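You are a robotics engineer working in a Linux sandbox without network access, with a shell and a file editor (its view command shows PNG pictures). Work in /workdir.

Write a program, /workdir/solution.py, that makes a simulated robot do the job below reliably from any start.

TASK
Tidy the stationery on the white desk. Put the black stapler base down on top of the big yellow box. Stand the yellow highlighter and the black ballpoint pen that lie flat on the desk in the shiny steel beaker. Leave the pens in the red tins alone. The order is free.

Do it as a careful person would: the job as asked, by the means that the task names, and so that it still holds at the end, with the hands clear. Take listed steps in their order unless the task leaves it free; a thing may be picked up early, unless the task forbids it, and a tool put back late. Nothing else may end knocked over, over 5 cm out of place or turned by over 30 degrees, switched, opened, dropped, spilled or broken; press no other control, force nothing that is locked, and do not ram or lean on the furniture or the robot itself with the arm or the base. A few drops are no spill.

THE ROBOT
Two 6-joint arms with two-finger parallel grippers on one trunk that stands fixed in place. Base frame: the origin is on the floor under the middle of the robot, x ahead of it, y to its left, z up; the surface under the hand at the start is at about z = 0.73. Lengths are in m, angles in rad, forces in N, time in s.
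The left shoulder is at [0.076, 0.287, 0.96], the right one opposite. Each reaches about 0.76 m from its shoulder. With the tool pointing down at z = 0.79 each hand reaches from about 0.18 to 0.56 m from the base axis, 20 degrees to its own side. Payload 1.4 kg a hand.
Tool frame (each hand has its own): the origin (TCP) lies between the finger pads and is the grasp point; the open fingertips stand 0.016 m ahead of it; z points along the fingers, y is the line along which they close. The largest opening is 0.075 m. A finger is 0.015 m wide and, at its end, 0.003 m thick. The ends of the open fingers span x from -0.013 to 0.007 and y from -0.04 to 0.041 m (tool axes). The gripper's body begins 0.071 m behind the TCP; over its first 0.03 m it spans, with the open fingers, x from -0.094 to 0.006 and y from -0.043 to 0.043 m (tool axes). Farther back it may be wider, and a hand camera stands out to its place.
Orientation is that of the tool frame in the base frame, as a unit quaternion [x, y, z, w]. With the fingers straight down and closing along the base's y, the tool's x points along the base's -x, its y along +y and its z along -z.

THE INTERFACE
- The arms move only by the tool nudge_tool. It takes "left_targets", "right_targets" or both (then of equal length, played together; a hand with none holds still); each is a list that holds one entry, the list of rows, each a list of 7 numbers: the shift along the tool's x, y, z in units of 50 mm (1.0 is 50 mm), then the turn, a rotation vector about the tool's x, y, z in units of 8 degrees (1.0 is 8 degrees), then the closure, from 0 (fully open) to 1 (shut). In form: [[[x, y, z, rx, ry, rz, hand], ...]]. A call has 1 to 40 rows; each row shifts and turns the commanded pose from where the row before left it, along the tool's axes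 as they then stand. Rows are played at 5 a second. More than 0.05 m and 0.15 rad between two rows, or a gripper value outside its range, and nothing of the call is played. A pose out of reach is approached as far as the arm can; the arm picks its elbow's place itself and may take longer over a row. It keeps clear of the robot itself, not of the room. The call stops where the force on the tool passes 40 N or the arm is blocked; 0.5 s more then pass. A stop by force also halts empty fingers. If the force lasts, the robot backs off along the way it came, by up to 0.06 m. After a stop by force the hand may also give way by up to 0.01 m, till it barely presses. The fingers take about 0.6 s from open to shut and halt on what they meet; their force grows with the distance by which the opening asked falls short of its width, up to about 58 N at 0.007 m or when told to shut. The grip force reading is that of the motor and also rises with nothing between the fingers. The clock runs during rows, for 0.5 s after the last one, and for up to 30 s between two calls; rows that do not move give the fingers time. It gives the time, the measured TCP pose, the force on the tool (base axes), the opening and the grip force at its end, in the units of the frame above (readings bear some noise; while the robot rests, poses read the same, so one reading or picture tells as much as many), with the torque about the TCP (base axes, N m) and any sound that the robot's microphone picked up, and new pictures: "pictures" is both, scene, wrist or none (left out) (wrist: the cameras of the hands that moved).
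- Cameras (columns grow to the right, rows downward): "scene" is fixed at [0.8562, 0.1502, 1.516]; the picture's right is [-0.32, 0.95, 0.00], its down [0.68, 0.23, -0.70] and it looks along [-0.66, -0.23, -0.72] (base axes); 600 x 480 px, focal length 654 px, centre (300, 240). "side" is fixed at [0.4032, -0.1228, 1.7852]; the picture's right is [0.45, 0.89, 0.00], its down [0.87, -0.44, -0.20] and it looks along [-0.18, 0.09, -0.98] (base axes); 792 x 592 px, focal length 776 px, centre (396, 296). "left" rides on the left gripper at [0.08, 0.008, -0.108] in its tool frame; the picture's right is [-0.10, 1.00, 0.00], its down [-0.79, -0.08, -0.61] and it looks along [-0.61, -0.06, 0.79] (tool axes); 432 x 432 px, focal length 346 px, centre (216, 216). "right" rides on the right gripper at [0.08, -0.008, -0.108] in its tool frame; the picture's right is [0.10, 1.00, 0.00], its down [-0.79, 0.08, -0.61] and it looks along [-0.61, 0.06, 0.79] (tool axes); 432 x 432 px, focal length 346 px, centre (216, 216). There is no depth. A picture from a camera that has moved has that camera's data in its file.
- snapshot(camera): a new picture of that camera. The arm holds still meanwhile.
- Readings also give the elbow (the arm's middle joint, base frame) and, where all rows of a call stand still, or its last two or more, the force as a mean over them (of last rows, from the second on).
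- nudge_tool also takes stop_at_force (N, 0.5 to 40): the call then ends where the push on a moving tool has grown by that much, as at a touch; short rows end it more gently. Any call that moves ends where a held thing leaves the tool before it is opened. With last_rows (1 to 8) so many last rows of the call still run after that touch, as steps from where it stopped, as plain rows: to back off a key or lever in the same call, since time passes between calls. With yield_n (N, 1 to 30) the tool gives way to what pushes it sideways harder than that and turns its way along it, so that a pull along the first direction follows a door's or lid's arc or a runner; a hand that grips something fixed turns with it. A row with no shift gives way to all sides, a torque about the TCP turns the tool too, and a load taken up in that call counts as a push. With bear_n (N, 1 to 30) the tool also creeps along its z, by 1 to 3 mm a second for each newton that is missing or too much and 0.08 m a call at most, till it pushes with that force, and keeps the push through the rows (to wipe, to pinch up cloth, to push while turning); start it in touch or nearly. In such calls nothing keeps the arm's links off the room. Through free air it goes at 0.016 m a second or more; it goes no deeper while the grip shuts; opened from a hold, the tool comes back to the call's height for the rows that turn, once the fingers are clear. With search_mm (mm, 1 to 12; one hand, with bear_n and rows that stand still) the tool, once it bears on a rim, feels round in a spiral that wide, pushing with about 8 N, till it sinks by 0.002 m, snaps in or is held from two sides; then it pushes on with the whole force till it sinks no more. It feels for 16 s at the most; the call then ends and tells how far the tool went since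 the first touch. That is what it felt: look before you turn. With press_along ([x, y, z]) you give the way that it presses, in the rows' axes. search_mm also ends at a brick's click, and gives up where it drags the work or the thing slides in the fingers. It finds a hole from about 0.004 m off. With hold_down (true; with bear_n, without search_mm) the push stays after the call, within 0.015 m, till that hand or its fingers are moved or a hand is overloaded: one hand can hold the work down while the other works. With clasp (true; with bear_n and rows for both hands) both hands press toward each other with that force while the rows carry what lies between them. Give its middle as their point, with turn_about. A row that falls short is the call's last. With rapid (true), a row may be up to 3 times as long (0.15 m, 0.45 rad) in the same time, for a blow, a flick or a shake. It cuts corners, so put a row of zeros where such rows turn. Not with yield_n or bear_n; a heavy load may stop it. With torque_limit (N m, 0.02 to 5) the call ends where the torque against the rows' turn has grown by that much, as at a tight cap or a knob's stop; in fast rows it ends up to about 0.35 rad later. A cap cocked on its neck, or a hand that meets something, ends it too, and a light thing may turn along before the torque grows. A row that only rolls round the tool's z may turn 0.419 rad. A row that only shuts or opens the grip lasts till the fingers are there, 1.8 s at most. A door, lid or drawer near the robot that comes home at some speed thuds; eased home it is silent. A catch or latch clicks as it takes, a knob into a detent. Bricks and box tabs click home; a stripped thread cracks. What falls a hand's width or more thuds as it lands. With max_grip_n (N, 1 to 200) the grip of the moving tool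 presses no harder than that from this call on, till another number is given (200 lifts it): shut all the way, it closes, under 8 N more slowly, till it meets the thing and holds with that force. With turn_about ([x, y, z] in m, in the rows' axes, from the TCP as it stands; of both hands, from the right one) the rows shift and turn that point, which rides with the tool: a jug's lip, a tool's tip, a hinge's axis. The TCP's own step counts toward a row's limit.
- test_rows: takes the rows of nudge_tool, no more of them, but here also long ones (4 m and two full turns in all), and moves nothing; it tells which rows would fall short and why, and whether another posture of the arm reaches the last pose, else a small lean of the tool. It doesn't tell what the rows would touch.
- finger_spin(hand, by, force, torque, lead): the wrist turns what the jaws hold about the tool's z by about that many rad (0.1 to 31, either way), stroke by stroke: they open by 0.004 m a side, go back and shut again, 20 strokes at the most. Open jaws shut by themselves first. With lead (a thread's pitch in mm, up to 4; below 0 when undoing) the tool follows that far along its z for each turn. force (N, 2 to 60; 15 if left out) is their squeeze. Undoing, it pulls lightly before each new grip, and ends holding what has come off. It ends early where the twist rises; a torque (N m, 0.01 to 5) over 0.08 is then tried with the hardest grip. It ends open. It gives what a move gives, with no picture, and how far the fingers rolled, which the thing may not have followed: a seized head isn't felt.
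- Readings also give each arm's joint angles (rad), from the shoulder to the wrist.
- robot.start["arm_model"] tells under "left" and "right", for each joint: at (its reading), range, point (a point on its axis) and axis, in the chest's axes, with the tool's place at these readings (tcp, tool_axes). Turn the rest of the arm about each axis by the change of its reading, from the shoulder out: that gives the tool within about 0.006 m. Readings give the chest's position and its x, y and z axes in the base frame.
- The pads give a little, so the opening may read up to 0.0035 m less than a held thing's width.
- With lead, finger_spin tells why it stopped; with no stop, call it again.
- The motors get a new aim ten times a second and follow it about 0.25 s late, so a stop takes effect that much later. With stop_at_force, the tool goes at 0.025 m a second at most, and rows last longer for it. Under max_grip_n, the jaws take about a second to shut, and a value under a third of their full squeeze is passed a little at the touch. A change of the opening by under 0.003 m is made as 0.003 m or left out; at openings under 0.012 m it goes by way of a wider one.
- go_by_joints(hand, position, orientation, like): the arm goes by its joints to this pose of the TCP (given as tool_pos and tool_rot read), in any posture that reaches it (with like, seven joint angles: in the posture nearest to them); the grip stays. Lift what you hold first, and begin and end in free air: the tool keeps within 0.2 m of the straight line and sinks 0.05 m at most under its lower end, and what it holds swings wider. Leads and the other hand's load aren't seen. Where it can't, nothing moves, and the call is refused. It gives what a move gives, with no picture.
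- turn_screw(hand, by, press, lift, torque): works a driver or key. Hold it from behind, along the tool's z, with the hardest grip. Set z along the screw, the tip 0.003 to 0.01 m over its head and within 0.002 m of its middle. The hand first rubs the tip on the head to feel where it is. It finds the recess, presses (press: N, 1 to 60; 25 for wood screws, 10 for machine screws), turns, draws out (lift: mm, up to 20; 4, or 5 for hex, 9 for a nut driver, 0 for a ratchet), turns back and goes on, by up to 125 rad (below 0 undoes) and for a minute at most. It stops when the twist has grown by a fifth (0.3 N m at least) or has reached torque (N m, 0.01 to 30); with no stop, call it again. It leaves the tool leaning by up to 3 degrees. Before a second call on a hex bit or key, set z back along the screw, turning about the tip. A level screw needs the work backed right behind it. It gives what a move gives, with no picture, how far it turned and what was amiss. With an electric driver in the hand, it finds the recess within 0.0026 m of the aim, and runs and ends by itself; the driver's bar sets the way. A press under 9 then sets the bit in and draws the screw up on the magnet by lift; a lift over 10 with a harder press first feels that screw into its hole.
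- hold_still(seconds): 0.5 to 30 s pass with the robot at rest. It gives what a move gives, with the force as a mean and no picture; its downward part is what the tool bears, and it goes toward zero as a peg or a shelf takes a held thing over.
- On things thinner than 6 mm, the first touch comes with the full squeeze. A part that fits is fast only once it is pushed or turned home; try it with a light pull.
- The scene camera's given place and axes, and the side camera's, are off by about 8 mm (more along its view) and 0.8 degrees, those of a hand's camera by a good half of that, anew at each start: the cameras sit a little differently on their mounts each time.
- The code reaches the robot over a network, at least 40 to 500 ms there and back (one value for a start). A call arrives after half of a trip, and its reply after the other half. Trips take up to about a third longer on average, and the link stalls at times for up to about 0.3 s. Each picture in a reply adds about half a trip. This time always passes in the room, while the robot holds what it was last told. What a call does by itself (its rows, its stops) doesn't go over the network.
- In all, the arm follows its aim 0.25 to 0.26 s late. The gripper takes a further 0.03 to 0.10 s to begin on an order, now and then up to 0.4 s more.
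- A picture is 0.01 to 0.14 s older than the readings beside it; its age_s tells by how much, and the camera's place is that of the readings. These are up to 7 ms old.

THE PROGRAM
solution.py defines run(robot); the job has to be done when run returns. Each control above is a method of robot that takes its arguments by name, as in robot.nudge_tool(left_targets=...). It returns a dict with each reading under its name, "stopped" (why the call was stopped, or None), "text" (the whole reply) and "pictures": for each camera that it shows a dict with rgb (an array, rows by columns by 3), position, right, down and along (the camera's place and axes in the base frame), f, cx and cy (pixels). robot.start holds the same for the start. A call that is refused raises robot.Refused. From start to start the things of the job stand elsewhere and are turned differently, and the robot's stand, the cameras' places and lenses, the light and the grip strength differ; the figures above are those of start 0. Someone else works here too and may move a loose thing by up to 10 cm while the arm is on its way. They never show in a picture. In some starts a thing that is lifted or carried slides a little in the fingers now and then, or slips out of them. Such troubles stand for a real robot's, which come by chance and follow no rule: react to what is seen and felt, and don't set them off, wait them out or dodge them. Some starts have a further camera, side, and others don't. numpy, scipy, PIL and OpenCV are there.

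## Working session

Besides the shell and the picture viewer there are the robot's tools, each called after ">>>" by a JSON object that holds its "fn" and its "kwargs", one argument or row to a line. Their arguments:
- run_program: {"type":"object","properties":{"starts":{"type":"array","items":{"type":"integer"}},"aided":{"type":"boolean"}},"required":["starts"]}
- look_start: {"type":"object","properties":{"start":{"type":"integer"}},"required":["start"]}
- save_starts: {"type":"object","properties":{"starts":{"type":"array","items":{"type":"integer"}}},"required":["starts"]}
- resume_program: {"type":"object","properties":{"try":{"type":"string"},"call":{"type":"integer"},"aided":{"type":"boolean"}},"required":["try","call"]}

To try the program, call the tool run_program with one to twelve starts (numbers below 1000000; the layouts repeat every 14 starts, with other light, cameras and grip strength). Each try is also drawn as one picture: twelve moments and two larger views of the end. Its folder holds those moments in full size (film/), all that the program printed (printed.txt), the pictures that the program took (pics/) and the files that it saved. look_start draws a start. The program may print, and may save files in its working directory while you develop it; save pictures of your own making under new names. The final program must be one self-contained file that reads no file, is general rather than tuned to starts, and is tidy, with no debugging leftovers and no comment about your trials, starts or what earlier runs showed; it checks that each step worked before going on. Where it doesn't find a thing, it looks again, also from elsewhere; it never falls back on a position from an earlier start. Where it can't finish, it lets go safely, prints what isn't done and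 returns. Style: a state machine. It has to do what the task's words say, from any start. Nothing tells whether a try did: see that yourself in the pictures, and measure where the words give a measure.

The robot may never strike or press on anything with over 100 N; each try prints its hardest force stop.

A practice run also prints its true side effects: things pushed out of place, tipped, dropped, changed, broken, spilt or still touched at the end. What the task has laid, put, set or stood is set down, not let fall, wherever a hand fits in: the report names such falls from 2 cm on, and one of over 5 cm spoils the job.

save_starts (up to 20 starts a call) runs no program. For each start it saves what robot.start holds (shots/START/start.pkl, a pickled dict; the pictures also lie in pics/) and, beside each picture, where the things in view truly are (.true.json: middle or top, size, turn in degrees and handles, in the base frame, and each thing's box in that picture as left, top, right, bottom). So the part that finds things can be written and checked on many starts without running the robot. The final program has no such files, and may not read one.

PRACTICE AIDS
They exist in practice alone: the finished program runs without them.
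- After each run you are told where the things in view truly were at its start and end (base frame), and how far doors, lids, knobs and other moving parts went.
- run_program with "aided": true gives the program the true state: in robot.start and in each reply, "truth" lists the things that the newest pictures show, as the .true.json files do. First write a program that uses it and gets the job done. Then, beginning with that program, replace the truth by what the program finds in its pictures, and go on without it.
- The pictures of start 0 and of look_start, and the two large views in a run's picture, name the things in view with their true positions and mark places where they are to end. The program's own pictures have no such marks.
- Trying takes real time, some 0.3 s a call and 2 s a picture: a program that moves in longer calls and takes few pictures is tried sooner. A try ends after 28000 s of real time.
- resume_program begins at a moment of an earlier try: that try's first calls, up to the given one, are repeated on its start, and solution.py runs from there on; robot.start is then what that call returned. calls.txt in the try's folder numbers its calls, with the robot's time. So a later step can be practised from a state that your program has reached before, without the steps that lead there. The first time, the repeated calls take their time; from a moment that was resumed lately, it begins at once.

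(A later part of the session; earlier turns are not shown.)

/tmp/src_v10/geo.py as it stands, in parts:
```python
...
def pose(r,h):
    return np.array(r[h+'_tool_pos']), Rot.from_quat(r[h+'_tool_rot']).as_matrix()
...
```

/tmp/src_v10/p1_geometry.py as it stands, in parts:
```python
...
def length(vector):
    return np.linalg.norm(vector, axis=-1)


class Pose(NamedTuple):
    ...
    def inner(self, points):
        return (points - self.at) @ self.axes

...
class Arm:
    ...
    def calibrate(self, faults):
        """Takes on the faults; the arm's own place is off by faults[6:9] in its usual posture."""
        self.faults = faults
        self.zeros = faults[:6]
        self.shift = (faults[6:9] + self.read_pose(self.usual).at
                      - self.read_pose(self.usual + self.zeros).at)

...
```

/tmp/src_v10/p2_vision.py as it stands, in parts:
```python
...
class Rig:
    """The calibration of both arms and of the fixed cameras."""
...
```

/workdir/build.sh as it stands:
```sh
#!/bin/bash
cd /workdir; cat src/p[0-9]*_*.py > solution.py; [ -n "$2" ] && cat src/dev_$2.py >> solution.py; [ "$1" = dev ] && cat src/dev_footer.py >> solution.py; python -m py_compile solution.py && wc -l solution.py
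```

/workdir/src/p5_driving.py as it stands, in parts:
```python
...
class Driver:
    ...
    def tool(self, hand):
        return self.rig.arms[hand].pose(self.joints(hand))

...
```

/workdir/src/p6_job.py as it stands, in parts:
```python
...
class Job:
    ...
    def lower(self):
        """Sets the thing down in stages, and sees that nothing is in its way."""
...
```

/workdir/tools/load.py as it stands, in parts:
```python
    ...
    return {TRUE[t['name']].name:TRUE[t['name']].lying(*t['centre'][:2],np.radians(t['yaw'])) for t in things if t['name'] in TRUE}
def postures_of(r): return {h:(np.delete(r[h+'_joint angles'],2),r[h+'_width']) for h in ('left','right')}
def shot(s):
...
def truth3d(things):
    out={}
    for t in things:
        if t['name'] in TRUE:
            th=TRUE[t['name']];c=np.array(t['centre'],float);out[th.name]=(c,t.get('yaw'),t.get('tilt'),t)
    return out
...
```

>>> {"fn": "run_program", "kwargs": {
  "starts": [0,1,2,3,4,5,7,8],
  "aided": true
}}

```text
start 0: the program ran to its end; ended at 265 s after 182 calls; force stops 0; side effects: desk stapler tipped; picture: runs/011_start0/film.png
truly, at the start (base frame, m): stapler middle [0.267, 0.055, 0.746], turned 68.0 degrees; photo paper box middle [0.361, 0.226, 0.755], turned -1.0 degrees; highlighter middle [0.36, -0.322, 0.739], turned -72.0 degrees; steel beaker middle [0.433, -0.055, 0.785], turned -66.0 degrees; ballpoint pen middle [0.434, 0.087, 0.735], turned 71.0 degrees; stapler arm middle [0.268, 0.056, 0.771], turned to -0.0 degrees (shut 0.0, open 9.0); keyboard ctrl key middle [0.534, 0.128, 0.743], slid to -0.0 (shut 0.0, open 0.003); keyboard fn key middle [0.535, 0.099, 0.743], slid to -0.0 (shut 0.0, open 0.003); keyboard alt key middle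 [0.536, 0.07, 0.743], slid to -0.0 (shut 0.0, open 0.003); keyboard right key middle [0.542, -0.126, 0.743], slid to -0.0 (shut 0.0, open 0.003); keyboard left key middle [0.541, -0.088, 0.743], slid to -0.0 (shut 0.0, open 0.003); keyboard shift key middle [0.555, 0.119, 0.743], slid to -0.0 (shut 0.0, open 0.003); keyboard y key middle [0.556, 0.085, 0.743], slid to -0.0 (shut 0.0, open 0.003); keyboard space key middle [0.538, -0.006, 0.743], slid to -0.0 (shut 0.0, open 0.003); keyboard x key middle [0.557, 0.066, 0.743], slid to -0.0 (shut 0.0, open 0.003); keyboard down key middle [0.563, -0.126, 0.743], slid to -0.0 (shut 0.0, open 0.003)
truly, at the end (base frame, m): stapler middle [0.373, -0.004, 0.749], turned -150.0 degrees; photo paper box middle [0.362, 0.227, 0.755], turned -2.0 degrees; highlighter middle [0.36, -0.322, 0.739], turned -72.0 degrees; steel beaker middle [0.436, -0.062, 0.785], turned -55.0 degrees; ballpoint pen middle [0.486, 0.081, 0.735], turned 113.0 degrees; document folder middle [0.4, -0.548, 0.747], turned -88.0 degrees; document folder middle [0.4, -0.548, 0.74], turned -90.0 degrees; document folder middle [0.4, -0.548, 0.733], turned -91.0 degrees; sticky note pad middle [0.5, -0.55, 0.755], turned -65.0 degrees
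truly, parts that move: stapler arm turns from 0 (shut) to 9 (open) degrees: -0 at the start, -0 to 0.6 on the way, -0 at the end; keyboard ctrl key slides from 0 (shut) to 3 (open) mm: -0 at the start, -0 to -0 on the way, -0 at the end; keyboard fn key slides from 0 (shut) to 3 (open) mm: -0 at the start, -0 to -0 on the way, -0 at the end; keyboard alt key slides from 0 (shut) to 3 (open) mm: -0 at the start, -0 to -0 on the way, -0 at the end; keyboard right key slides from 0 (shut) to 3 (open) mm: -0 at the start, -0 to -0 on the way, -0 at the end; keyboard left key slides from 0 (shut) to 3 (open) mm: -0 at the start, -0 to -0 on the way, -0 at the end; keyboard shift key slides from 0 (shut) to 3 (open) mm: -0 at the start, -0 to -0 on the way, -0 at the end; keyboard y key slides from 0 (shut) to 3 (open) mm: -0 at the start, -0 to -0 on the way, -0 at the end

start 1: the program ran to its end; ended at 256 s after 185 calls; force stops 0; side effects: none; picture: runs/011_start1/film.png
truly, at the start (base frame, m): stapler middle [0.329, 0.046, 0.746], turned -53.0 degrees; photo paper box middle [0.378, 0.226, 0.755], turned -121.0 degrees; highlighter middle [0.396, -0.266, 0.739], turned -36.0 degrees; steel beaker middle [0.488, -0.092, 0.785], turned -35.0 degrees; ballpoint pen middle [0.575, 0.305, 0.735], turned 3.0 degrees; stapler arm middle [0.33, 0.045, 0.771], turned to -0.0 degrees (shut 0.0, open 9.0); keyboard ctrl key middle [0.583, 0.128, 0.743], slid to -0.0 (shut 0.0, open 0.003); keyboard fn key middle [0.584, 0.099, 0.743], slid to -0.0 (shut 0.0, open 0.003); keyboard alt key middle [0.586, 0.07, 0.743], slid to -0.0 (shut 0.0, open 0.003); keyboard shift key middle [0.605, 0.119, 0.743], slid to -0.0 (shut 0.0, open 0.003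); keyboard y key middle [0.606, 0.086, 0.743], slid to -0.0 (shut 0.0, open 0.003); keyboard x key middle [0.607, 0.066, 0.743], slid to -0.0 (shut 0.0, open 0.003); keyboard c key middle [0.607, 0.047, 0.743], slid to -0.0 (shut 0.0, open 0.003); keyboard space key middle [0.588, -0.006, 0.743], slid to -0.0 (shut 0.0, open 0.003); keyboard caps key middle [0.626, 0.125, 0.743], slid to -0.0 (shut 0.0, open 0.003); keyboard v key middle [0.608, 0.028, 0.743], slid to -0.0 (shut 0.0, open 0.003)
truly, at the end (base frame, m): stapler middle [0.38, 0.235, 0.796], turned 59.0 degrees; photo paper box middle [0.375, 0.233, 0.755], turned -122.0 degrees; highlighter middle [0.396, -0.266, 0.739], turned -36.0 degrees; steel beaker middle [0.488, -0.092, 0.785], turned -35.0 degrees; ballpoint pen middle [0.575, 0.305, 0.735], turned 3.0 degrees; document folder middle [0.45, -0.548, 0.747], turned -88.0 degrees; stapler arm middle [0.38, 0.236, 0.821], turned to -0.0 degrees (shut 0.0, open 9.0); document folder middle [0.45, -0.548, 0.74], turned -89.0 degrees; document folder middle [0.45, -0.548, 0.733], turned -91.0 degrees; thick envelope middle [0.4, 0.765, 0.744], turned -93.0 degrees; sticky note pad middle [0.55, -0.55, 0.755], turned -65.0 degrees; notebook middle [0.39, 0.788, 0.736], turned -90.0 degrees
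truly, parts that move: stapler arm turns from 0 (shut) to 9 (open) degrees: -0 at the start, -0 to 0.8 on the way, -0 at the end; keyboard ctrl key slides from 0 (shut) to 3 (open) mm: -0 at the start, -0 to -0 on the way, -0 at the end; keyboard fn key slides from 0 (shut) to 3 (open) mm: -0 at the start, -0 to -0 on the way, -0 at the end; keyboard alt key slides from 0 (shut) to 3 (open) mm: -0 at the start, -0 to -0 on the way, -0 at the end; keyboard shift key slides from 0 (shut) to 3 (open) mm: -0 at the start, -0 to -0 on the way, -0 at the end; keyboard y key slides from 0 (shut) to 3 (open) mm: -0 at the start, -0 to -0 on the way, -0 at the end; keyboard x key slides from 0 (shut) to 3 (open) mm: -0 at the start, -0 to -0 on the way, -0 at the end; keyboard c key slides from 0 (shut) to 3 (open) mm: -0 at the start, -0 to -0 on the way, -0 at the end

start 2: the program ran to its end; ended at 149 s after 108 calls; force stops 0; side effects: none; picture: runs/011_start2/film.png
truly, at the start (base frame, m): stapler middle [0.522, 0.042, 0.746], turned -86.0 degrees; photo paper box middle [0.46, 0.27, 0.755], turned -32.0 degrees; highlighter middle [0.382, -0.228, 0.739], turned -58.0 degrees; steel beaker middle [0.508, -0.117, 0.785], turned 60.0 degrees; ballpoint pen middle [0.582, 0.141, 0.735], turned -95.0 degrees; stapler arm middle [0.522, 0.04, 0.771], turned to -0.0 degrees (shut 0.0, open 9.0)
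truly, at the end (base frame, m): stapler middle [0.46, 0.27, 0.796], turned -33.0 degrees; photo paper box middle [0.46, 0.27, 0.755], turned -32.0 degrees; highlighter middle [0.382, -0.228, 0.739], turned -58.0 degrees; steel beaker middle [0.508, -0.117, 0.785], turned 60.0 degrees; ballpoint pen middle [0.582, 0.141, 0.735], turned -95.0 degrees; stapler arm middle [0.461, 0.269, 0.821], turned to -0.0 degrees (shut 0.0, open 9.0); document folder middle [0.5, -0.548, 0.747], turned -88.0 degrees; document folder middle [0.5, -0.548, 0.74], turned -90.0 degrees; document folder middle [0.5, -0.548, 0.733], turned -91.0 degrees; thick envelope middle [0.45, 0.765, 0.744], turned -93.0 degrees
truly, parts that move: stapler arm turns from 0 (shut) to 9 (open) degrees: -0 at the start, -0 to -0 on the way, -0 at the end; keyboard ctrl key slides from 0 (shut) to 3 (open) mm: -0 at the start, -0 to -0 on the way, -0 at the end; keyboard fn key slides from 0 (shut) to 3 (open) mm: -0 at the start, -0 to -0 on the way, -0 at the end; keyboard shift key slides from 0 (shut) to 3 (open) mm: -0 at the start, -0 to -0 on the way, -0 at the end; keyboard caps key slides from 0 (shut) to 3 (open) mm: -0 at the start, -0 to -0 on the way, -0 at the end; keyboard alt key slides from 0 (shut) to 3 (open) mm: -0 at the start, -0 to -0 on the way, -0 at the end; keyboard y key slides from 0 (shut) to 3 (open) mm: -0 at the start, -0 to -0 on the way, -0 at the end; keyboard tab key slides from 0 (shut) to 3 (open) mm: -0 at the start, -0 to -0 on the way, -0 at the end

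start 3: the program ran to its end; ended at 288 s after 160 calls; force stops 0; side effects: none; picture: runs/011_start3/film.png
truly, at the start (base frame, m): stapler middle [0.381, 0.132, 0.746], turned 106.0 degrees; photo paper box middle [0.38, 0.31, 0.755], turned 158.0 degrees; highlighter middle [0.428, -0.22, 0.739], turned 44.0 degrees; steel beaker middle [0.496, -0.048, 0.785], turned -92.0 degrees; ballpoint pen middle [0.607, 0.25, 0.735], turned 115.0 degrees; computer mouse middle [0.59, -0.29, 0.749], turned -10.0 degrees; stapler arm middle [0.381, 0.133, 0.771], turned to -0.0 degrees (shut 0.0, open 9.0); document folder middle [0.45, -0.548, 0.747], turned -88.0 degrees; document folder middle [0.45, -0.548, 0.74], turned -89.0 degrees; document folder middle [0.45, -0.548, 0.733], turned -91.0 degrees; keyboard right key middle [0.592, -0.126, 0.743], slid to -0.0 (shut 0.0, open 0.003); keyboard down key middle [0.613, -0.125, 0.743], slid to -0.0 (shut 0.0, open 0.003); keyboard left key middle [0.591, -0.088, 0.743], slid to -0.0 (shut 0.0, open 0.003); sticky note pad middle [0.55, -0.55, 0.755], turned -65.0 degrees; keyboard up key middle [0.612, -0.087, 0.743], slid to -0.0 (shut 0.0, open 0.003); enter key middle [0.645, -0.124, 0.743], slid to -0.0 (shut 0.0, open 0.003)
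truly, at the end (base frame, m): stapler middle [0.384, 0.31, 0.796], turned 157.0 degrees; photo paper box middle [0.381, 0.311, 0.755], turned 158.0 degrees; highlighter middle [0.428, -0.22, 0.739], turned 44.0 degrees; steel beaker middle [0.496, -0.048, 0.785], turned -92.0 degrees; ballpoint pen middle [0.607, 0.25, 0.735], turned 115.0 degrees; stapler arm middle [0.383, 0.311, 0.821], turned to -0.0 degrees (shut 0.0, open 9.0); document folder middle [0.45, -0.548, 0.747], turned -88.0 degrees; document folder middle [0.45, -0.548, 0.74], turned -89.0 degrees; document folder middle [0.45, -0.548, 0.733], turned -91.0 degrees; thick envelope middle [0.4, 0.765, 0.744], turned -93.0 degrees; sticky note pad middle [0.55, -0.55, 0.755], turned -65.0 degrees; notebook middle [0.39, 0.788, 0.736], turned -90.0 degrees
truly, parts that move: stapler arm turns from 0 (shut) to 9 (open) degrees: -0 at the start, -0 to -0 on the way, -0 at the end; keyboard right key slides from 0 (shut) to 3 (open) mm: -0 at the start, -0 to -0 on the way, -0 at the end; keyboard down key slides from 0 (shut) to 3 (open) mm: -0 at the start, -0 to -0 on the way, -0 at the end; keyboard left key slides from 0 (shut) to 3 (open) mm: -0 at the start, -0 to -0 on the way, -0 at the end; keyboard up key slides from 0 (shut) to 3 (open) mm: -0 at the start, -0 to -0 on the way, -0 at the end; enter key slides from 0 (shut) to 3 (open) mm: -0 at the start, -0 to -0 on the way, -0 at the end; keyboard ctrl key slides from 0 (shut) to 3 (open) mm: -0 at the start, -0 to -0 on the way, -0 at the end; keyboard shift key slides from 0 (shut) to 3 (open) mm: -0 at the start, -0 to -0 on the way, -0 at the end

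start 4: the program ran to its end; ended at 360 s after 178 calls; force stops 0; side effects: stapler was let fall 3 cm into its place; picture: runs/011_start4/film.png
truly, at the start (base frame, m): stapler middle [0.321, 0.123, 0.746], turned 141.0 degrees; photo paper box middle [0.303, 0.31, 0.755], turned 107.0 degrees; highlighter middle [0.298, -0.256, 0.739], turned 166.0 degrees; steel beaker middle [0.414, -0.131, 0.785], turned -177.0 degrees; ballpoint pen middle [0.558, 0.281, 0.735], turned -19.0 degrees; computer mouse middle [0.54, -0.24, 0.749], turned -10.0 degrees; document folder middle [0.4, -0.498, 0.747], turned -88.0 degrees; document folder middle [0.4, -0.498, 0.74], turned -89.0 degrees; document folder middle [0.4, -0.498, 0.733], turned -91.0 degrees; sticky note pad middle [0.5, -0.5, 0.755], turned -65.0 degrees; stapler arm middle [0.32, 0.124, 0.771], turned to -0.0 degrees (shut 0.0, open 9.0); lid middle [0.68, -0.335, 0.833], turned -90.0 degrees; keyboard right key middle [0.542, -0.076, 0.743], slid to -0.0 (shut 0.0, open 0.003); glue bottle middle [0.68, -0.335, 0.784], turned -90.0 degrees; keyboard down key middle [0.563, -0.075, 0.743], slid to -0.0 (shut 0.0, open 0.003); pencil middle [0.699, -0.378, 0.819], turned 94.0 degrees
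truly, at the end (base frame, m): stapler middle [0.317, 0.208, 0.784], turned 131.0 degrees; photo paper box middle [0.303, 0.31, 0.755], turned 106.0 degrees; highlighter middle [0.298, -0.256, 0.739], turned 166.0 degrees; steel beaker middle [0.414, -0.131, 0.785], turned -177.0 degrees; ballpoint pen middle [0.558, 0.281, 0.735], turned -19.0 degrees; document folder middle [0.4, -0.498, 0.747], turned -88.0 degrees; document folder middle [0.4, -0.498, 0.74], turned -89.0 degrees; document folder middle [0.4, -0.498, 0.733], turned -91.0 degrees; sticky note pad middle [0.5, -0.5, 0.755], turned -65.0 degrees; stapler arm middle [0.321, 0.195, 0.805], turned to -0.0 degrees (shut 0.0, open 9.0); thick envelope middle [0.35, 0.815, 0.744], turned -93.0 degrees; notebook middle [0.34, 0.838, 0.736], turned -90.0 degrees
truly, parts that move: stapler arm turns from 0 (shut) to 9 (open) degrees: -0 at the start, -0 to -0 on the way, -0 at the end; keyboard right key slides from 0 (shut) to 3 (open) mm: -0 at the start, -0 to -0 on the way, -0 at the end; keyboard down key slides from 0 (shut) to 3 (open) mm: -0 at the start, -0 to -0 on the way, -0 at the end; keyboard left key slides from 0 (shut) to 3 (open) mm: -0 at the start, -0 to -0 on the way, -0 at the end; keyboard ctrl key slides from 0 (shut) to 3 (open) mm: -0 at the start, -0 to -0 on the way, -0 at the end; keyboard shift key slides from 0 (shut) to 3 (open) mm: -0 at the start, -0 to -0 on the way, -0 at the end; keyboard fn key slides from 0 (shut) to 3 (open) mm: -0 at the start, -0 to -0 on the way, -0 at the end; keyboard caps key slides from 0 (shut) to 3 (open) mm: -0 at the start, -0 to -0 on the way, -0 at the end

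start 5: the program ran to its end; ended at 188 s after 144 calls; force stops 0; side effects: desk stapler was dropped, not set down; stapler was let fall 6 cm into its place; picture: runs/011_start5/film.png
truly, at the start (base frame, m): stapler middle [0.313, 0.046, 0.746], turned 34.0 degrees; photo paper box middle [0.311, 0.275, 0.755], turned 173.0 degrees; highlighter middle [0.408, -0.151, 0.739], turned 60.0 degrees; steel beaker middle [0.452, -0.035, 0.785], turned 108.0 degrees; ballpoint pen middle [0.475, 0.228, 0.735], turned -107.0 degrees; computer mouse middle [0.54, -0.24, 0.749], turned -10.0 degrees; document folder middle [0.4, -0.498, 0.747], turned -88.0 degrees; document folder middle [0.4, -0.498, 0.74], turned -89.0 degrees; document folder middle [0.4, -0.498, 0.733], turned -91.0 degrees; sticky note pad middle [0.5, -0.5, 0.755], turned -65.0 degrees; lid middle [0.68, -0.335, 0.833], turned -90.0 degrees; stapler arm middle [0.314, 0.047, 0.771], turned to -0.0 degrees (shut 0.0, open 9.0); keyboard right key middle [0.542, -0.076, 0.743], slid to -0.0 (shut 0.0, open 0.003); glue bottle middle [0.68, -0.335, 0.784], turned -90.0 degrees; keyboard down key middle [0.563, -0.075, 0.743], slid to -0.0 (shut 0.0, open 0.003); pencil middle [0.699, -0.378, 0.819], turned 94.0 degrees
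truly, at the end (base frame, m): stapler middle [0.326, 0.194, 0.746], turned -5.0 degrees; photo paper box middle [0.312, 0.276, 0.755], turned 173.0 degrees; highlighter middle [0.408, -0.151, 0.739], turned 60.0 degrees; steel beaker middle [0.452, -0.035, 0.785], turned 108.0 degrees; ballpoint pen middle [0.475, 0.228, 0.735], turned -107.0 degrees; document folder middle [0.4, -0.498, 0.747], turned -88.0 degrees; document folder middle [0.4, -0.498, 0.74], turned -89.0 degrees; document folder middle [0.4, -0.498, 0.733], turned -91.0 degrees; sticky note pad middle [0.5, -0.5, 0.755], turned -65.0 degrees; stapler arm middle [0.327, 0.194, 0.771], turned to -0.0 degrees (shut 0.0, open 9.0); thick envelope middle [0.35, 0.815, 0.744], turned -93.0 degrees
truly, parts that move: stapler arm turns from 0 (shut) to 9 (open) degrees: -0 at the start, -0 to -0 on the way, -0 at the end; keyboard right key slides from 0 (shut) to 3 (open) mm: -0 at the start, -0 to -0 on the way, -0 at the end; keyboard down key slides from 0 (shut) to 3 (open) mm: -0 at the start, -0 to -0 on the way, -0 at the end; keyboard left key slides from 0 (shut) to 3 (open) mm: -0 at the start, -0 to -0 on the way, -0 at the end; keyboard ctrl key slides from 0 (shut) to 3 (open) mm: -0 at the start, -0 to -0 on the way, -0 at the end; keyboard shift key slides from 0 (shut) to 3 (open) mm: -0 at the start, -0 to -0 on the way, -0 at the end; keyboard fn key slides from 0 (shut) to 3 (open) mm: -0 at the start, -0 to -0 on the way, -0 at the end; keyboard caps key slides from 0 (shut) to 3 (open) mm: -0 at the start, -0 to -0 on the way, -0 at the end

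start 7: the program ran to its end; ended at 357 s after 242 calls; force stops 0; side effects: desk stapler tipped; picture: runs/011_start7/film.png
truly, at the start (base frame, m): stapler middle [0.308, -0.041, 0.746], turned -180.0 degrees; photo paper box middle [0.309, 0.314, 0.755], turned 12.0 degrees; highlighter middle [0.42, -0.24, 0.739], turned -150.0 degrees; steel beaker middle [0.444, -0.04, 0.785], turned -11.0 degrees; ballpoint pen middle [0.457, 0.241, 0.735], turned -75.0 degrees; computer mouse middle [0.54, -0.24, 0.749], turned -10.0 degrees; document folder middle [0.4, -0.498, 0.747], turned -88.0 degrees; document folder middle [0.4, -0.498, 0.74], turned -89.0 degrees; document folder middle [0.4, -0.498, 0.733], turned -91.0 degrees; sticky note pad middle [0.5, -0.5, 0.755], turned -65.0 degrees; lid middle [0.68, -0.335, 0.833], turned -90.0 degrees; stapler arm middle [0.307, -0.041, 0.771], turned to -0.0 degrees (shut 0.0, open 9.0); keyboard right key middle [0.542, -0.076, 0.743], slid to -0.0 (shut 0.0, open 0.003); glue bottle middle [0.68, -0.335, 0.784], turned -90.0 degrees; keyboard down key middle [0.563, -0.075, 0.743], slid to -0.0 (shut 0.0, open 0.003); pencil middle [0.699, -0.378, 0.819], turned 94.0 degrees
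truly, at the end (base frame, m): stapler middle [0.327, 0.07, 0.749], turned -19.0 degrees; photo paper box middle [0.309, 0.314, 0.755], turned 12.0 degrees; highlighter middle [0.42, -0.24, 0.739], turned -150.0 degrees; steel beaker middle [0.444, -0.04, 0.785], turned -11.0 degrees; ballpoint pen middle [0.457, 0.241, 0.735], turned -75.0 degrees; document folder middle [0.4, -0.498, 0.747], turned -88.0 degrees; document folder middle [0.4, -0.498, 0.74], turned -89.0 degrees; document folder middle [0.4, -0.498, 0.733], turned -91.0 degrees; sticky note pad middle [0.5, -0.5, 0.755], turned -65.0 degrees; thick envelope middle [0.35, 0.815, 0.744], turned -93.0 degrees; notebook middle [0.34, 0.838, 0.736], turned -90.0 degrees; headset middle [0.599, 0.598, 0.759], turned -82.0 degrees
truly, parts that move: stapler arm turns from 0 (shut) to 9 (open) degrees: -0 at the start, -0 to -0 on the way, -0 at the end; keyboard right key slides from 0 (shut) to 3 (open) mm: -0 at the start, -0 to -0 on the way, -0 at the end; keyboard down key slides from 0 (shut) to 3 (open) mm: -0 at the start, -0 to -0 on the way, -0 at the end; keyboard ctrl key slides from 0 (shut) to 3 (open) mm: -0 at the start, -0 to -0 on the way, -0 at the end; keyboard shift key slides from 0 (shut) to 3 (open) mm: -0 at the start, -0 to -0 on the way, -0 at the end; keyboard fn key slides from 0 (shut) to 3 (open) mm: -0 at the start, -0 to -0 on the way, -0 at the end; keyboard caps key slides from 0 (shut) to 3 (open) mm: -0 at the start, -0 to -0 on the way, -0 at the end; keyboard y key slides from 0 (shut) to 3 (open) mm: -0 at the start, -0 to -0 on the way, -0 at the end

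start 8: the program ran to its end; ended at 323 s after 178 calls; force stops 0; side effects: stapler was let fall 3 cm into its place; picture: runs/011_start8/film.png
truly, at the start (base frame, m): stapler middle [0.305, 0.027, 0.746], turned -85.0 degrees; photo paper box middle [0.392, 0.31, 0.755], turned -104.0 degrees; highlighter middle [0.393, -0.232, 0.739], turned 171.0 degrees; steel beaker middle [0.486, 0.002, 0.785], turned -6.0 degrees; ballpoint pen middle [0.571, 0.345, 0.735], turned -74.0 degrees; computer mouse middle [0.59, -0.24, 0.749], turned -10.0 degrees; document folder middle [0.45, -0.498, 0.747], turned -88.0 degrees; document folder middle [0.45, -0.498, 0.74], turned -89.0 degrees; document folder middle [0.45, -0.498, 0.733], turned -91.0 degrees; sticky note pad middle [0.55, -0.5, 0.755], turned -65.0 degrees; keyboard right key middle [0.592, -0.076, 0.743], slid to -0.0 (shut 0.0, open 0.003); lid middle [0.73, -0.335, 0.833], turned -90.0 degrees; keyboard down key middle [0.613, -0.075, 0.743], slid to -0.0 (shut 0.0, open 0.003); stapler arm middle [0.305, 0.026, 0.771], turned to -0.0 degrees (shut 0.0, open 9.0); glue bottle middle [0.73, -0.335, 0.784], turned -90.0 degrees; keyboard left key middle [0.591, -0.038, 0.743], slid to -0.0 (shut 0.0, open 0.003)
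truly, at the end (base frame, m): stapler middle [0.387, 0.206, 0.783], turned -97.0 degrees; photo paper box middle [0.393, 0.312, 0.755], turned -104.0 degrees; highlighter middle [0.393, -0.232, 0.739], turned 171.0 degrees; steel beaker middle [0.486, 0.002, 0.785], turned -6.0 degrees; ballpoint pen middle [0.571, 0.345, 0.735], turned -74.0 degrees; document folder middle [0.45, -0.498, 0.747], turned -88.0 degrees; document folder middle [0.45, -0.498, 0.74], turned -89.0 degrees; document folder middle [0.45, -0.498, 0.733], turned -91.0 degrees; stapler arm middle [0.383, 0.192, 0.804], turned to -0.0 degrees (shut 0.0, open 9.0); sticky note pad middle [0.55, -0.5, 0.755], turned -65.0 degrees
truly, parts that move: keyboard right key slides from 0 (shut) to 3 (open) mm: -0 at the start, -0 to -0 on the way, -0 at the end; keyboard down key slides from 0 (shut) to 3 (open) mm: -0 at the start, -0 to -0 on the way, -0 at the end; stapler arm turns from 0 (shut) to 9 (open) degrees: -0 at the start, -0 to -0 on the way, -0 at the end; keyboard left key slides from 0 (shut) to 3 (open) mm: -0 at the start, -0 to -0 on the way, -0 at the end; keyboard ctrl key slides from 0 (shut) to 3 (open) mm: -0 at the start, -0 to -0 on the way, -0 at the end; keyboard fn key slides from 0 (shut) to 3 (open) mm: -0 at the start, -0 to -0 on the way, -0 at the end; keyboard shift key slides from 0 (shut) to 3 (open) mm: -0 at the start, -0 to -0 on the way, -0 at the end; keyboard caps key slides from 0 (shut) to 3 (open) mm: -0 at the start, -0 to -0 on the way, -0 at the end
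```

```bash
cd /workdir; for s in 0 7 5 4 8 1 3; do echo "== $s"; sed -n '/accident/,$p' runs/011_start$s/dev.txt | grep -vE "locate (yellow|beaker|high|ball)|find_st" | cut -c1-90 | awk '!(/plan_grasp/ && ++n>3) {print} !/plan_grasp/ {n=0}' | head -$([ $s = 0 ] && echo 60 || echo 22); done
```

```text
== 0
Trouble: accident.
recover 56
inspect 61
  locate stapler [0.291 0.115 0.749] up 0.00 2.00 0.81
choose 64
  plan_grasp stapler None
  plan_grasp stapler None
  plan_grasp stapler left 8.2 open 0.075 [0.36 0.03 0.77]
approach 64
descend 65
  locate stapler [0.29  0.114 0.749] up 0.00 1.54 0.81
  sink [ 3. -1. -2.] -2
  locate stapler [0.285 0.11  0.749] up 0.00 1.39 0.13
Trouble: the stapler is no longer there.
recover 72
inspect 75
  locate stapler [0.289 0.052 0.749] up 0.00 2.00 0.77
choose 78
  plan_grasp stapler None
  plan_grasp stapler None
  plan_grasp stapler right 13.6 open 0.075 [0.36 0.03 0.77]
approach 78
descend 79
  locate stapler [0.288 0.052 0.749] up 0.00 1.53 0.91
  sink [2. 2. 2.] 2
  locate stapler [0.287 0.053 0.749] up 0.00 1.44 0.86
  sink [2. 4. 2.] 2
  sink [-1. -1.  1.] 1
  locate stapler [0.289 0.053 0.749] up 0.00 1.06 0.82
take 91
lay_down 94
  sink [-2. -3. -3.] -13
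  sink [-0. -1. -0.] -10
inspect 101
  locate stapler [0.291 0.098 0.749] up 0.00 2.00 0.80
choose 104
  plan_grasp stapler None
  plan_grasp stapler None
  plan_grasp stapler None
approach 104
descend 105
  locate stapler [0.289 0.097 0.749] up 0.00 1.28 0.73
  sink [ 1. -0. -1.] -1
  locate stapler [0.289 0.097 0.749] up 0.00 1.14 0.72
  sink [-2. -0. -1.] -1
  sink [-2.  1. -0.] -0
  locate stapler [0.29  0.098 0.749] up 0.00 0.81 0.76
take 117
lay_down 120
  sink [ 1.  1. -1.] -9
  sink [-1.  2.  1.] -8
inspect 126
  locate stapler [0.377 0.089 0.749] up 0.00 1.71 0.83
choose 129
  plan_grasp stapler None
  plan_grasp stapler None
  plan_grasp stapler right 7.2 open 0.075 [0.36 0.03 0.77]
approach 129
descend 130
  locate stapler [0.378 0.091 0.749] up 0.00 1.47 0.78
== 7
== 5
Trouble: accident.
recover 56
inspect 61
  locate stapler [0.323 0.197 0.758] up 1.00 1.22 0.91
choose 64
  plan_grasp stapler left 18.8 open 0.056 None
approach 64
descend 65
  locate stapler [0.323 0.197 0.758] up 1.00 1.25 0.91
  sink [ 1. -0. -0.] -0
  locate stapler [0.323 0.197 0.758] up 1.00 1.28 0.87
  sink [2. 0. 9.] 9
  sink [ 0.  0. 21.] 21
Trouble: the hand does not get down to the stapler.
recover 74
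inspect 77
  locate stapler [0.323 0.197 0.758] up 1.00 1.22 0.91
choose 80
  plan_grasp stapler left 18.6 open 0.056 None
approach 80
descend 81
  locate stapler [0.323 0.196 0.758] up 1.00 1.28 0.97
== 4
Trouble: accident.
recover 56
inspect 61
  locate stapler None
choose 64
search 64
inspect 100
  locate stapler [0.333 0.211 0.758] up 1.00 3.89 0.39
choose 102
search 102
inspect 138
  locate stapler [0.297 0.213 0.749] up 0.00 6.60 0.27
choose 140
search 140
inspect 176
  locate stapler [0.334 0.211 0.758] up 1.00 5.49 0.31
choose 178
finish 178
Not done: the stapler is not seen on the yellow box.
== 8
Trouble: accident.
recover 56
inspect 61
  locate stapler [0.388 0.223 0.758] up 1.00 1.00 0.57
choose 64
search 64
inspect 100
  locate stapler [0.386 0.212 0.758] up 1.00 3.58 0.35
choose 102
search 102
inspect 138
  locate stapler [0.389 0.226 0.758] up 1.00 5.14 0.33
choose 140
search 140
inspect 176
  locate stapler [0.372 0.213 0.758] up 1.00 5.38 0.29
choose 178
finish 178
Not done: the stapler is not seen on the yellow box.
== 1
Trouble: accident.
recover 56
inspect 61
  locate stapler [0.334 0.071 0.749] up 0.00 1.93 0.64
choose 64
search 64
inspect 100
  locate stapler [0.334 0.071 0.749] up 0.00 4.43 0.72
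choose 102
  plan_grasp stapler None
  plan_grasp stapler left 0.6 open 0.075 [0.36 0.03 0.77]
  plan_grasp stapler left 0.1 open 0.075 None
approach 102
descend 103
  locate stapler [0.335 0.07  0.749] up 0.00 1.58 0.72
  sink [ 3. -5.  3.] 3
  locate stapler [0.335 0.07  0.749] up 0.00 1.35 0.74
  sink [ 1. -2. -2.] -2
  sink [-1. -1.  2.] 2
  locate stapler [0.336 0.069 0.749] up 0.00 1.12 0.67
take 115
lay_down 118
== 3
Trouble: accident.
recover 56
inspect 61
  locate stapler None
choose 64
search 64
inspect 100
  locate stapler [0.352 0.214 0.749] up 0.00 6.14 0.72
choose 102
  plan_grasp stapler None
  plan_grasp stapler None
  plan_grasp stapler None
approach 102
descend 103
  locate stapler [0.353 0.212 0.749] up 0.00 2.06 0.80
  sink [-2.  1. -0.] -0
  locate stapler [0.354 0.212 0.749] up 0.00 2.07 0.74
  sink [ 1. -0. -2.] -2
  sink [-0. -1.  1.] 1
  locate stapler [0.353 0.212 0.749] up 0.00 1.71 0.62
take 115
lay_down 118
```

```bash
cd /workdir && grep -v "  " runs/011_start7/dev.txt | tr '\n' ';' | cut -c1-900; echo; grep -v "  " runs/011_start0/dev.txt | tr '\n' ';' | cut -c1-900; echo; cat > tools/stap.py <<'E'
import pickle,sys
for run in sys.argv[1:]:
    st,L=pickle.load(open(f'/workdir/runs/{run}/rec.pkl','rb'));print('==',run);last=None
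    for i,(n,kw,r) in enumerate(L):
        tr={t['name']:t for t in r.get('truth',[])}
        if 'stapler' in tr and 'left_tool_pos' in r:
            t=tr['stapler'];s=(t['centre'],t['yaw'],t['tilt'])
            if s!=last:
                h='left' if 'left_targets' in kw or (n!='nudge_tool' and r['left_tool_pos'][2]<r['right_tool_pos'][2]) else 'right'
                print(i,n[:4],h[0],[round(x,3) for x in r[h+'_tool_pos']],round(r[h+'_width'],3),r[h+'_grasp_force'],*s,(r['stopped'] or '')[-70:-40])
            last=s
E
python tools/stap.py 011_start0 011_start1 011_start7 | cut -c1-110 | head -110
```

```text
survey 0;inspect 34;choose 36;approach 36;descend 37;aim_anew 50;approach 53;descend 54;take 66;carry 69;Trouble: the left hand was stopped: stopped in row 4 (left hand): the held thing left the tool; the commanded pose is now the measured one.;recover 70;inspect 75;choose 78;approach 78;descend 79;take 91;carry 94;Trouble: the left hand was stopped: stopped in row 6 (left hand): the held thing left the tool; the commanded pose is now the measured one.;recover 95;inspect 100;choose 103;approach 103;descend 104;take 116;carry 119;Trouble: the left hand was stopped: stopped in row 7 (left hand): the held thing left the tool; the commanded pose is now the measured one.;recover 120;inspect 125;choose 128;search 128;inspect 164;choose 166;approach 166;descend 167;take 179;lay_down 182;inspect 189;choose 192;approach 192;descend 193;take 205;lay_down 208;inspect 214;choose 217;approach 217;des

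survey 0;inspect 34;choose 36;approach 36;descend 37;take 49;carry 52;Trouble: accident.;recover 56;inspect 61;choose 64;approach 64;descend 65;Trouble: the stapler is no longer there.;recover 72;inspect 75;choose 78;approach 78;descend 79;take 91;lay_down 94;inspect 101;choose 104;approach 104;descend 105;take 117;lay_down 120;inspect 126;choose 129;approach 129;descend 130;take 142;lay_down 145;Trouble: the right hand was stopped: out of reach.;recover 151;inspect 154;choose 157;approach 157;descend 158;take 170;lay_down 173;inspect 179;choose 182;finish 182;Not done: the stapler is not seen on the yellow box.;

== 011_start0
0 nudg l [0.206, 0.489, 0.988] 0.075 0.0 [0.267, 0.055, 0.746] 68.0 0 
51 nudg l [0.266, 0.068, 0.794] 0.034 57.7 [0.262, 0.061, 0.773] 68.0 1 
52 nudg l [0.33, 0.18, 0.835] 0.034 58.0 [0.332, 0.175, 0.815] 145.0 1 
53 nudg l [0.329, 0.179, 0.838] 0.075 0.4 [0.333, 0.162, 0.786] 146.0 50 
54 hold l [0.33, 0.179, 0.838] 0.075 0.5 [0.331, 0.161, 0.785] 147.0 50 
55 nudg l [0.331, 0.18, 0.887] 0.074 0.1 [0.294, 0.122, 0.749] 157.0 91 
68 nudg l [0.266, 0.127, 0.815] 0.074 0.0 [0.295, 0.058, 0.749] 146.0 91 
91 nudg r [0.258, 0.079, 0.764] 0.051 16.2 [0.295, 0.056, 0.749] 146.0 91 
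93 nudg r [0.253, 0.07, 0.787] 0.051 15.9 [0.289, 0.047, 0.77] 146.0 89 
94 nudg r [0.327, 0.07, 0.804] 0.051 14.7 [0.3, 0.055, 0.783] 25.0 35 
95 nudg r [0.327, 0.063, 0.814] 0.051 14.4 [0.299, 0.052, 0.794] 21.0 29 
96 nudg r [0.33, 0.064, 0.797] 0.051 14.9 [0.302, 0.053, 0.777] 21.0 27 
97 nudg r [0.332, 0.066, 0.781] 0.051 14.2 [0.304, 0.055, 0.761] 21.0 27 
98 nudg r [0.334, 0.07, 0.789] 0.074 0.1 [0.295, 0.083, 0.749] 20.0 91 
117 nudg l [0.316, 0.106, 0.762] 0.053 15.1 [0.294, 0.084, 0.749] 20.0 91 
119 nudg l [0.311, 0.111, 0.793] 0.053 14.5 [0.289, 0.089, 0.778] 20.0 90 
120 nudg l [0.35, 0.031, 0.812] 0.053 14.2 [0.34, 0.055, 0.791] -58.0 29 
121 nudg l [0.353, 0.032, 0.796] 0.053 14.6 [0.343, 0.059, 0.775] -59.0 26 
122 nudg l [0.352, 0.033, 0.78] 0.053 14.2 [0.342, 0.06, 0.759] -59.0 26 
123 nudg l [0.353, 0.034, 0.784] 0.074 0.2 [0.367, 0.08, 0.752] -60.0 86 
142 nudg r [0.386, 0.07, 0.76] 0.054 15.1 [0.364, 0.079, 0.753] -60.0 87 
144 nudg r [0.38, 0.061, 0.777] 0.054 14.7 [0.358, 0.071, 0.768] -60.0 89 
145 nudg r [0.326, 0.007, 0.8] 0.054 11.0 [0.343, 0.028, 0.786] -105.0 28 
146 nudg r [0.331, 0.011, 0.794] 0.054 11.3 [0.348, 0.032, 0.78] -104.0 25 
147 nudg r [0.331, 0.012, 0.778] 0.054 11.0 [0.348, 0.033, 0.765] -104.0 25 
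148 nudg r [0.332, 0.011, 0.78] 0.074 0.1 [0.376, 0.025, 0.749] -107.0 91 
170 nudg l [0.377, -0.005, 0.759] 0.054 13.0 [0.375, 0.026, 0.749] -107.0 91 
172 nudg l [0.369, 0.001, 0.784] 0.054 12.7 [0.364, 0.032, 0.773] -106.0 94 
173 nudg l [0.328, 0.023, 0.806] 0.054 12.7 [0.35, 0.034, 0.795] -148.0 30 
174 nudg l [0.333, 0.018, 0.789] 0.054 12.8 [0.356, 0.028, 0.779] -149.0 26 
175 nudg l [0.333, 0.017, 0.773] 0.054 12.2 [0.356, 0.028, 0.763] -149.0 27 
176 nudg l [0.334, 0.016, 0.777] 0.074 0.0 [0.373, -0.004, 0.749] -150.0 91 
== 011_start1
0 nudg l [0.206, 0.485, 0.988] 0.075 0.0 [0.329, 0.046, 0.746] -53.0 0 
51 nudg l [0.328, 0.059, 0.788] 0.034 57.2 [0.324, 0.052, 0.771] -53.0 2 
52 nudg l [0.355, 0.142, 0.83] 0.034 57.2 [0.352, 0.137, 0.814] 1.0 1 
53 nudg l [0.354, 0.141, 0.833] 0.075 0.2 [0.34, 0.083, 0.749] -11.0 90 
54 hold l [0.355, 0.141, 0.833] 0.075 0.1 [0.34, 0.082, 0.749] -11.0 91 
115 nudg l [0.365, 0.073, 0.763] 0.054 14.6 [0.34, 0.083, 0.749] -11.0 91 
117 nudg l [0.361, 0.077, 0.787] 0.054 14.6 [0.335, 0.086, 0.772] -11.0 92 
118 nudg l [0.391, 0.042, 0.8] 0.054 14.5 [0.357, 0.036, 0.784] 1.0 29 
119 nudg l [0.397, 0.042, 0.798] 0.054 14.1 [0.362, 0.035, 0.781] 1.0 26 
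120 nudg l [0.394, 0.043, 0.774] 0.054 14.2 [0.359, 0.036, 0.759] 1.0 26 
121 nudg l [0.395, 0.041, 0.778] 0.074 0.2 [0.36, 0.035, 0.753] 1.0 31 
123 nudg l [0.402, 0.092, 0.803] 0.074 0.0 [0.359, 0.053, 0.746] 5.0 0 
140 nudg l [0.365, 0.059, 0.765] 0.034 56.7 [0.359, 0.053, 0.746] 4.0 0 
142 nudg l [0.358, 0.065, 0.789] 0.034 57.1 [0.351, 0.058, 0.769] 4.0 2 
143 nudg l [0.37, 0.096, 0.83] 0.0 44.1 [0.355, 0.066, 0.746] 7.0 0 e held thing left the tool; th
167 nudg l [0.352, 0.077, 0.788] 0.034 57.3 [0.35, 0.07, 0.771] 7.0 2 
168 nudg l [0.368, 0.236, 0.835] 0.035 56.6 [0.37, 0.236, 0.808] 58.0 3 
172 nudg l [0.375, 0.234, 0.831] 0.035 57.3 [0.377, 0.234, 0.805] 59.0 4 
173 nudg l [0.376, 0.235, 0.821] 0.035 57.2 [0.378, 0.235, 0.797] 60.0 4 
177 nudg l [0.377, 0.234, 0.816] 0.075 0.1 [0.38, 0.235, 0.796] 59.0 0 
== 011_start7
0 nudg l [0.207, 0.486, 0.991] 0.075 0.0 [0.308, -0.041, 0.746] -180.0 0 
40 nudg l [0.324, -0.034, 0.814] 0.075 0.1 [0.33, -0.091, 0.746] -160.0 0 
44 nudg l [0.324, -0.036, 0.781] 0.075 0.1 [0.34, -0.11, 0.746] -149.0 0 
66 nudg l [0.339, -0.103, 0.758] 0.034 59.2 [0.339, -0.109, 0.746] -149.0 0 
68 nudg l [0.333, -0.093, 0.774] 0.034 58.9 [0.333, -0.099, 0.76] -149.0 3 
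69 nudg l [0.332, -0.089, 0.846] 0.0 41.1 [0.33, -0.097, 0.746] -150.0 0 e held thing left the tool; th
93 nudg l [0.325, -0.08, 0.776] 0.034 59.6 [0.324, -0.087, 0.762] -150.0 3 
94 nudg l [0.333, -0.068, 0.855] 0.0 43.3 [0.323, -0.081, 0.746] -150.0 0 e held thing left the tool; th
116 nudg l [0.323, -0.073, 0.755] 0.033 59.3 [0.322, -0.08, 0.746] -150.0 1 
118 nudg l [0.318, -0.065, 0.779] 0.033 59.3 [0.318, -0.072, 0.769] -150.0 2 
119 nudg l [0.335, -0.044, 0.864] 0.0 41.6 [0.312, -0.051, 0.749] -157.0 91 e held thing left the tool; th
179 nudg l [0.284, -0.043, 0.755] 0.052 17.3 [0.312, -0.05, 0.749] -158.0 91 
181 nudg l [0.278, -0.035, 0.78] 0.052 17.6 [0.307, -0.041, 0.771] -158.0 89 
182 nudg l [0.372, 0.09, 0.811] 0.052 17.0 [0.337, 0.101, 0.79] -31.0 30 
184 nudg l [0.37, 0.086, 0.797] 0.052 16.6 [0.334, 0.096, 0.777] -30.0 27 
185 nudg l [0.369, 0.087, 0.779] 0.052 16.8 [0.332, 0.097, 0.759] -30.0 26 
186 nudg l [0.369, 0.085, 0.781] 0.074 0.5 [0.334, 0.098, 0.752] -29.0 24 
188 nudg l [0.39, 0.134, 0.813] 0.074 0.1 [0.322, 0.065, 0.749] -21.0 91 
205 nudg l [0.349, 0.054, 0.756] 0.052 17.1 [0.322, 0.066, 0.749] -21.0 91 
207 nudg l [0.341, 0.062, 0.781] 0.051 16.9 [0.313, 0.075, 0.773] -21.0 92 
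208 nudg l [0.372, 0.089, 0.811] 0.051 16.8 [0.336, 0.096, 0.794] -30.0 29 
209 nudg l [0.376, 0.087, 0.794] 0.051 16.6 [0.339, 0.093, 0.777] -30.0 27 
210 nudg l [0.374, 0.088, 0.777] 0.051 16.6 [0.337, 0.094, 0.76] -30.0 26 
211 nudg l [0.375, 0.086, 0.781] 0.074 0.0 [0.318, 0.058, 0.749] -33.0 90 
212 hold l [0.375, 0.086, 0.781] 0.074 0.1 [0.318, 0.058, 0.749] -33.0 91 
232 nudg l [0.335, 0.048, 0.784] 0.052 14.6 [0.313, 0.064, 0.776] -33.0 92 
233 nudg l [0.371, 0.09, 0.811] 0.052 13.9 [0.337, 0.1, 0.79] -31.0 30 
234 nudg l [0.372, 0.086, 0.797] 0.052 14.1 [0.336, 0.095, 0.777] -30.0 27 
235 nudg l [0.372, 0.087, 0.78] 0.052 15.0 [0.336, 0.096, 0.76] -30.0 26 
236 nudg l [0.374, 0.086, 0.782] 0.074 0.6 [0.338, 0.098, 0.752] -30.0 23 
238 nudg l [0.393, 0.132, 0.816] 0.074 0.0 [0.327, 0.07, 0.749] -19.0 91 
```

```bash
cd /workdir/tools && cat > inhand2.py <<'E'
from load import *
for f in sorted(glob.glob('/workdir/runs/%s/rec.pkl'%sys.argv[1])):
    run=f.split('/')[-2];st,L=pickle.load(open(f,'rb'));rig=Rig(st)
    if os.path.exists(f.replace('rec','cal')):
        F,P=pickle.load(open(f.replace('rec','cal'),'rb'))
        for h,x in F.items(): rig.calibrate(h,x)
    out=[];cur=None
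    for i,(n,kw,r) in enumerate(L):
        if 'left_tool_pos' not in r: continue
        hs=[h for h in rig.arms if r[h+'_grasp_force']>10 and r[h+'_width']>0.003]
        if not hs:
            if cur and r['stopped']: cur[2].append('OUT')
            cur=None;continue
        h=hs[0];tool=rig.arms[h].pose(np.delete(r[h+'_joint angles'],2))
        c=[(length(tool.inner(p)),n,tool.inner(p)) for n,(p,*_) in truth3d(r.get('truth',[])).items() if n not in('beaker','yellow box')]
        if not c: continue
        d,n,q=min(c)
        if d>0.085: continue
        if not cur: cur=[n,q,[]];out.append(cur)
        e=((q-cur[1])[[0,2]]*1000).round().astype(int).tolist()
        if length(np.array(e)-(cur[2][-1] if cur[2] else [0,0]))>3.5: cur[2].append(e)
    print(run[1:],' | '.join(f"{n[:4]} {' '.join(str(x).replace(' ','') for x in v)}" for n,q,v in out))
E
python inhand2.py '0[01][0189]_*' | cut -c1-170; python - <<'E'
import pickle
st,L=pickle.load(open('/workdir/runs/011_start7/rec.pkl','rb'))
for i in (67,68,69,93,94,118,119): print(i,L[i][2]['time_s'],[l for l in L[i][2]['text'].split('\n') if 'sound' in l.lower() or 'heard' in l.lower() or 'thud' in l.lower()],L[i][2]['left_ft_force'],L[i][2]['left_moment'])
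E
```

```text
08_start10 ball  | stap 
08_start11 ball [-6,-1] | stap [-4,-1]
08_start12 high [-2,3] | ball  | stap 
08_start13 high [-3,2] | stap 
08_start7 high [4,-2] | ball  | stap 
08_start8 high [0,-4] | ball [3,3] | stap [-4,-5]
08_start9 high [2,4] | ball [-1,4] [-5,2]
09_start0 high [4,-4] | ball [5,2] | stap [6,-1]
09_start1 high  | ball [-4,2] | stap OUT | stap 
09_start10 high [-5,0] | ball [5,0] | stap 
09_start11 high [-3,-2] | ball [-5,0] | stap [-3,-2]
09_start13 high  | ball [-1,4] | stap 
09_start2 high [-2,7] | ball [3,2] | stap [-4,0]
10_start14 high [2,5] | ball [-3,2] | stap [-3,-3]
10_start16 high [4,1] | ball [5,0] | stap 
10_start17 high [-7,-4] | ball  | stap 
10_start18 high  | ball [-4,1] | stap 
10_start19 high [6,-1] | ball [-4,2] | stap 
10_start20 high [0,4] | ball [-3,-2] | stap [-3,-3]
10_start21 high [4,2] | ball [-1,-4] | ball  | stap [-1,-8]
10_start22 high  | ball  | ball [0,4] | stap 
10_start23 high [0,5] | ball [4,3] [-4,3] | stap [-4,-1]
10_start25 high [-4,-2] | ball [-4,0] | stap [-4,-2]
10_start26 high [0,4] | ball [-5,-2] | stap 
10_start27 high [-2,3] | ball [1,4] | stap OUT | stap 
11_start0 stap [4,0] | stap [-17,-11] | stap  | stap [-8,3] | stap [6,-2]
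11_start1 stap [6,-1] | stap [9,0] | stap OUT | stap [-4,11]
11_start2 stap OUT | stap 
11_start3 stap  | stap  | stap  | stap 
11_start4 stap 
11_start5 stap [2,-3]
11_start7 stap OUT | stap OUT | stap OUT | stap [14,10] | stap [8,8] | stap [8,7]
11_start8 stap 
67 91.0 [] [-2.0, 6.0, 0.9] [-0.16, 0.06, -0.04]
68 92.6 [] [0.6, -0.3, -4.8] [0.02, -0.03, -0.03]
69 94.7 [] [-1.4, 0.5, -0.6] [-0.02, -0.03, 0.0]
93 126.4 [] [1.1, -1.1, -4.6] [0.0, -0.07, -0.03]
94 128.5 [] [-3.3, 5.2, -1.9] [-0.01, 0.0, 0.03]
118 160.6 [] [0.5, -2.4, -4.4] [0.01, -0.05, 0.02]
119 162.7 [] [-0.1, 0.7, 0.0] [-0.06, 0.11, -0.04]
```

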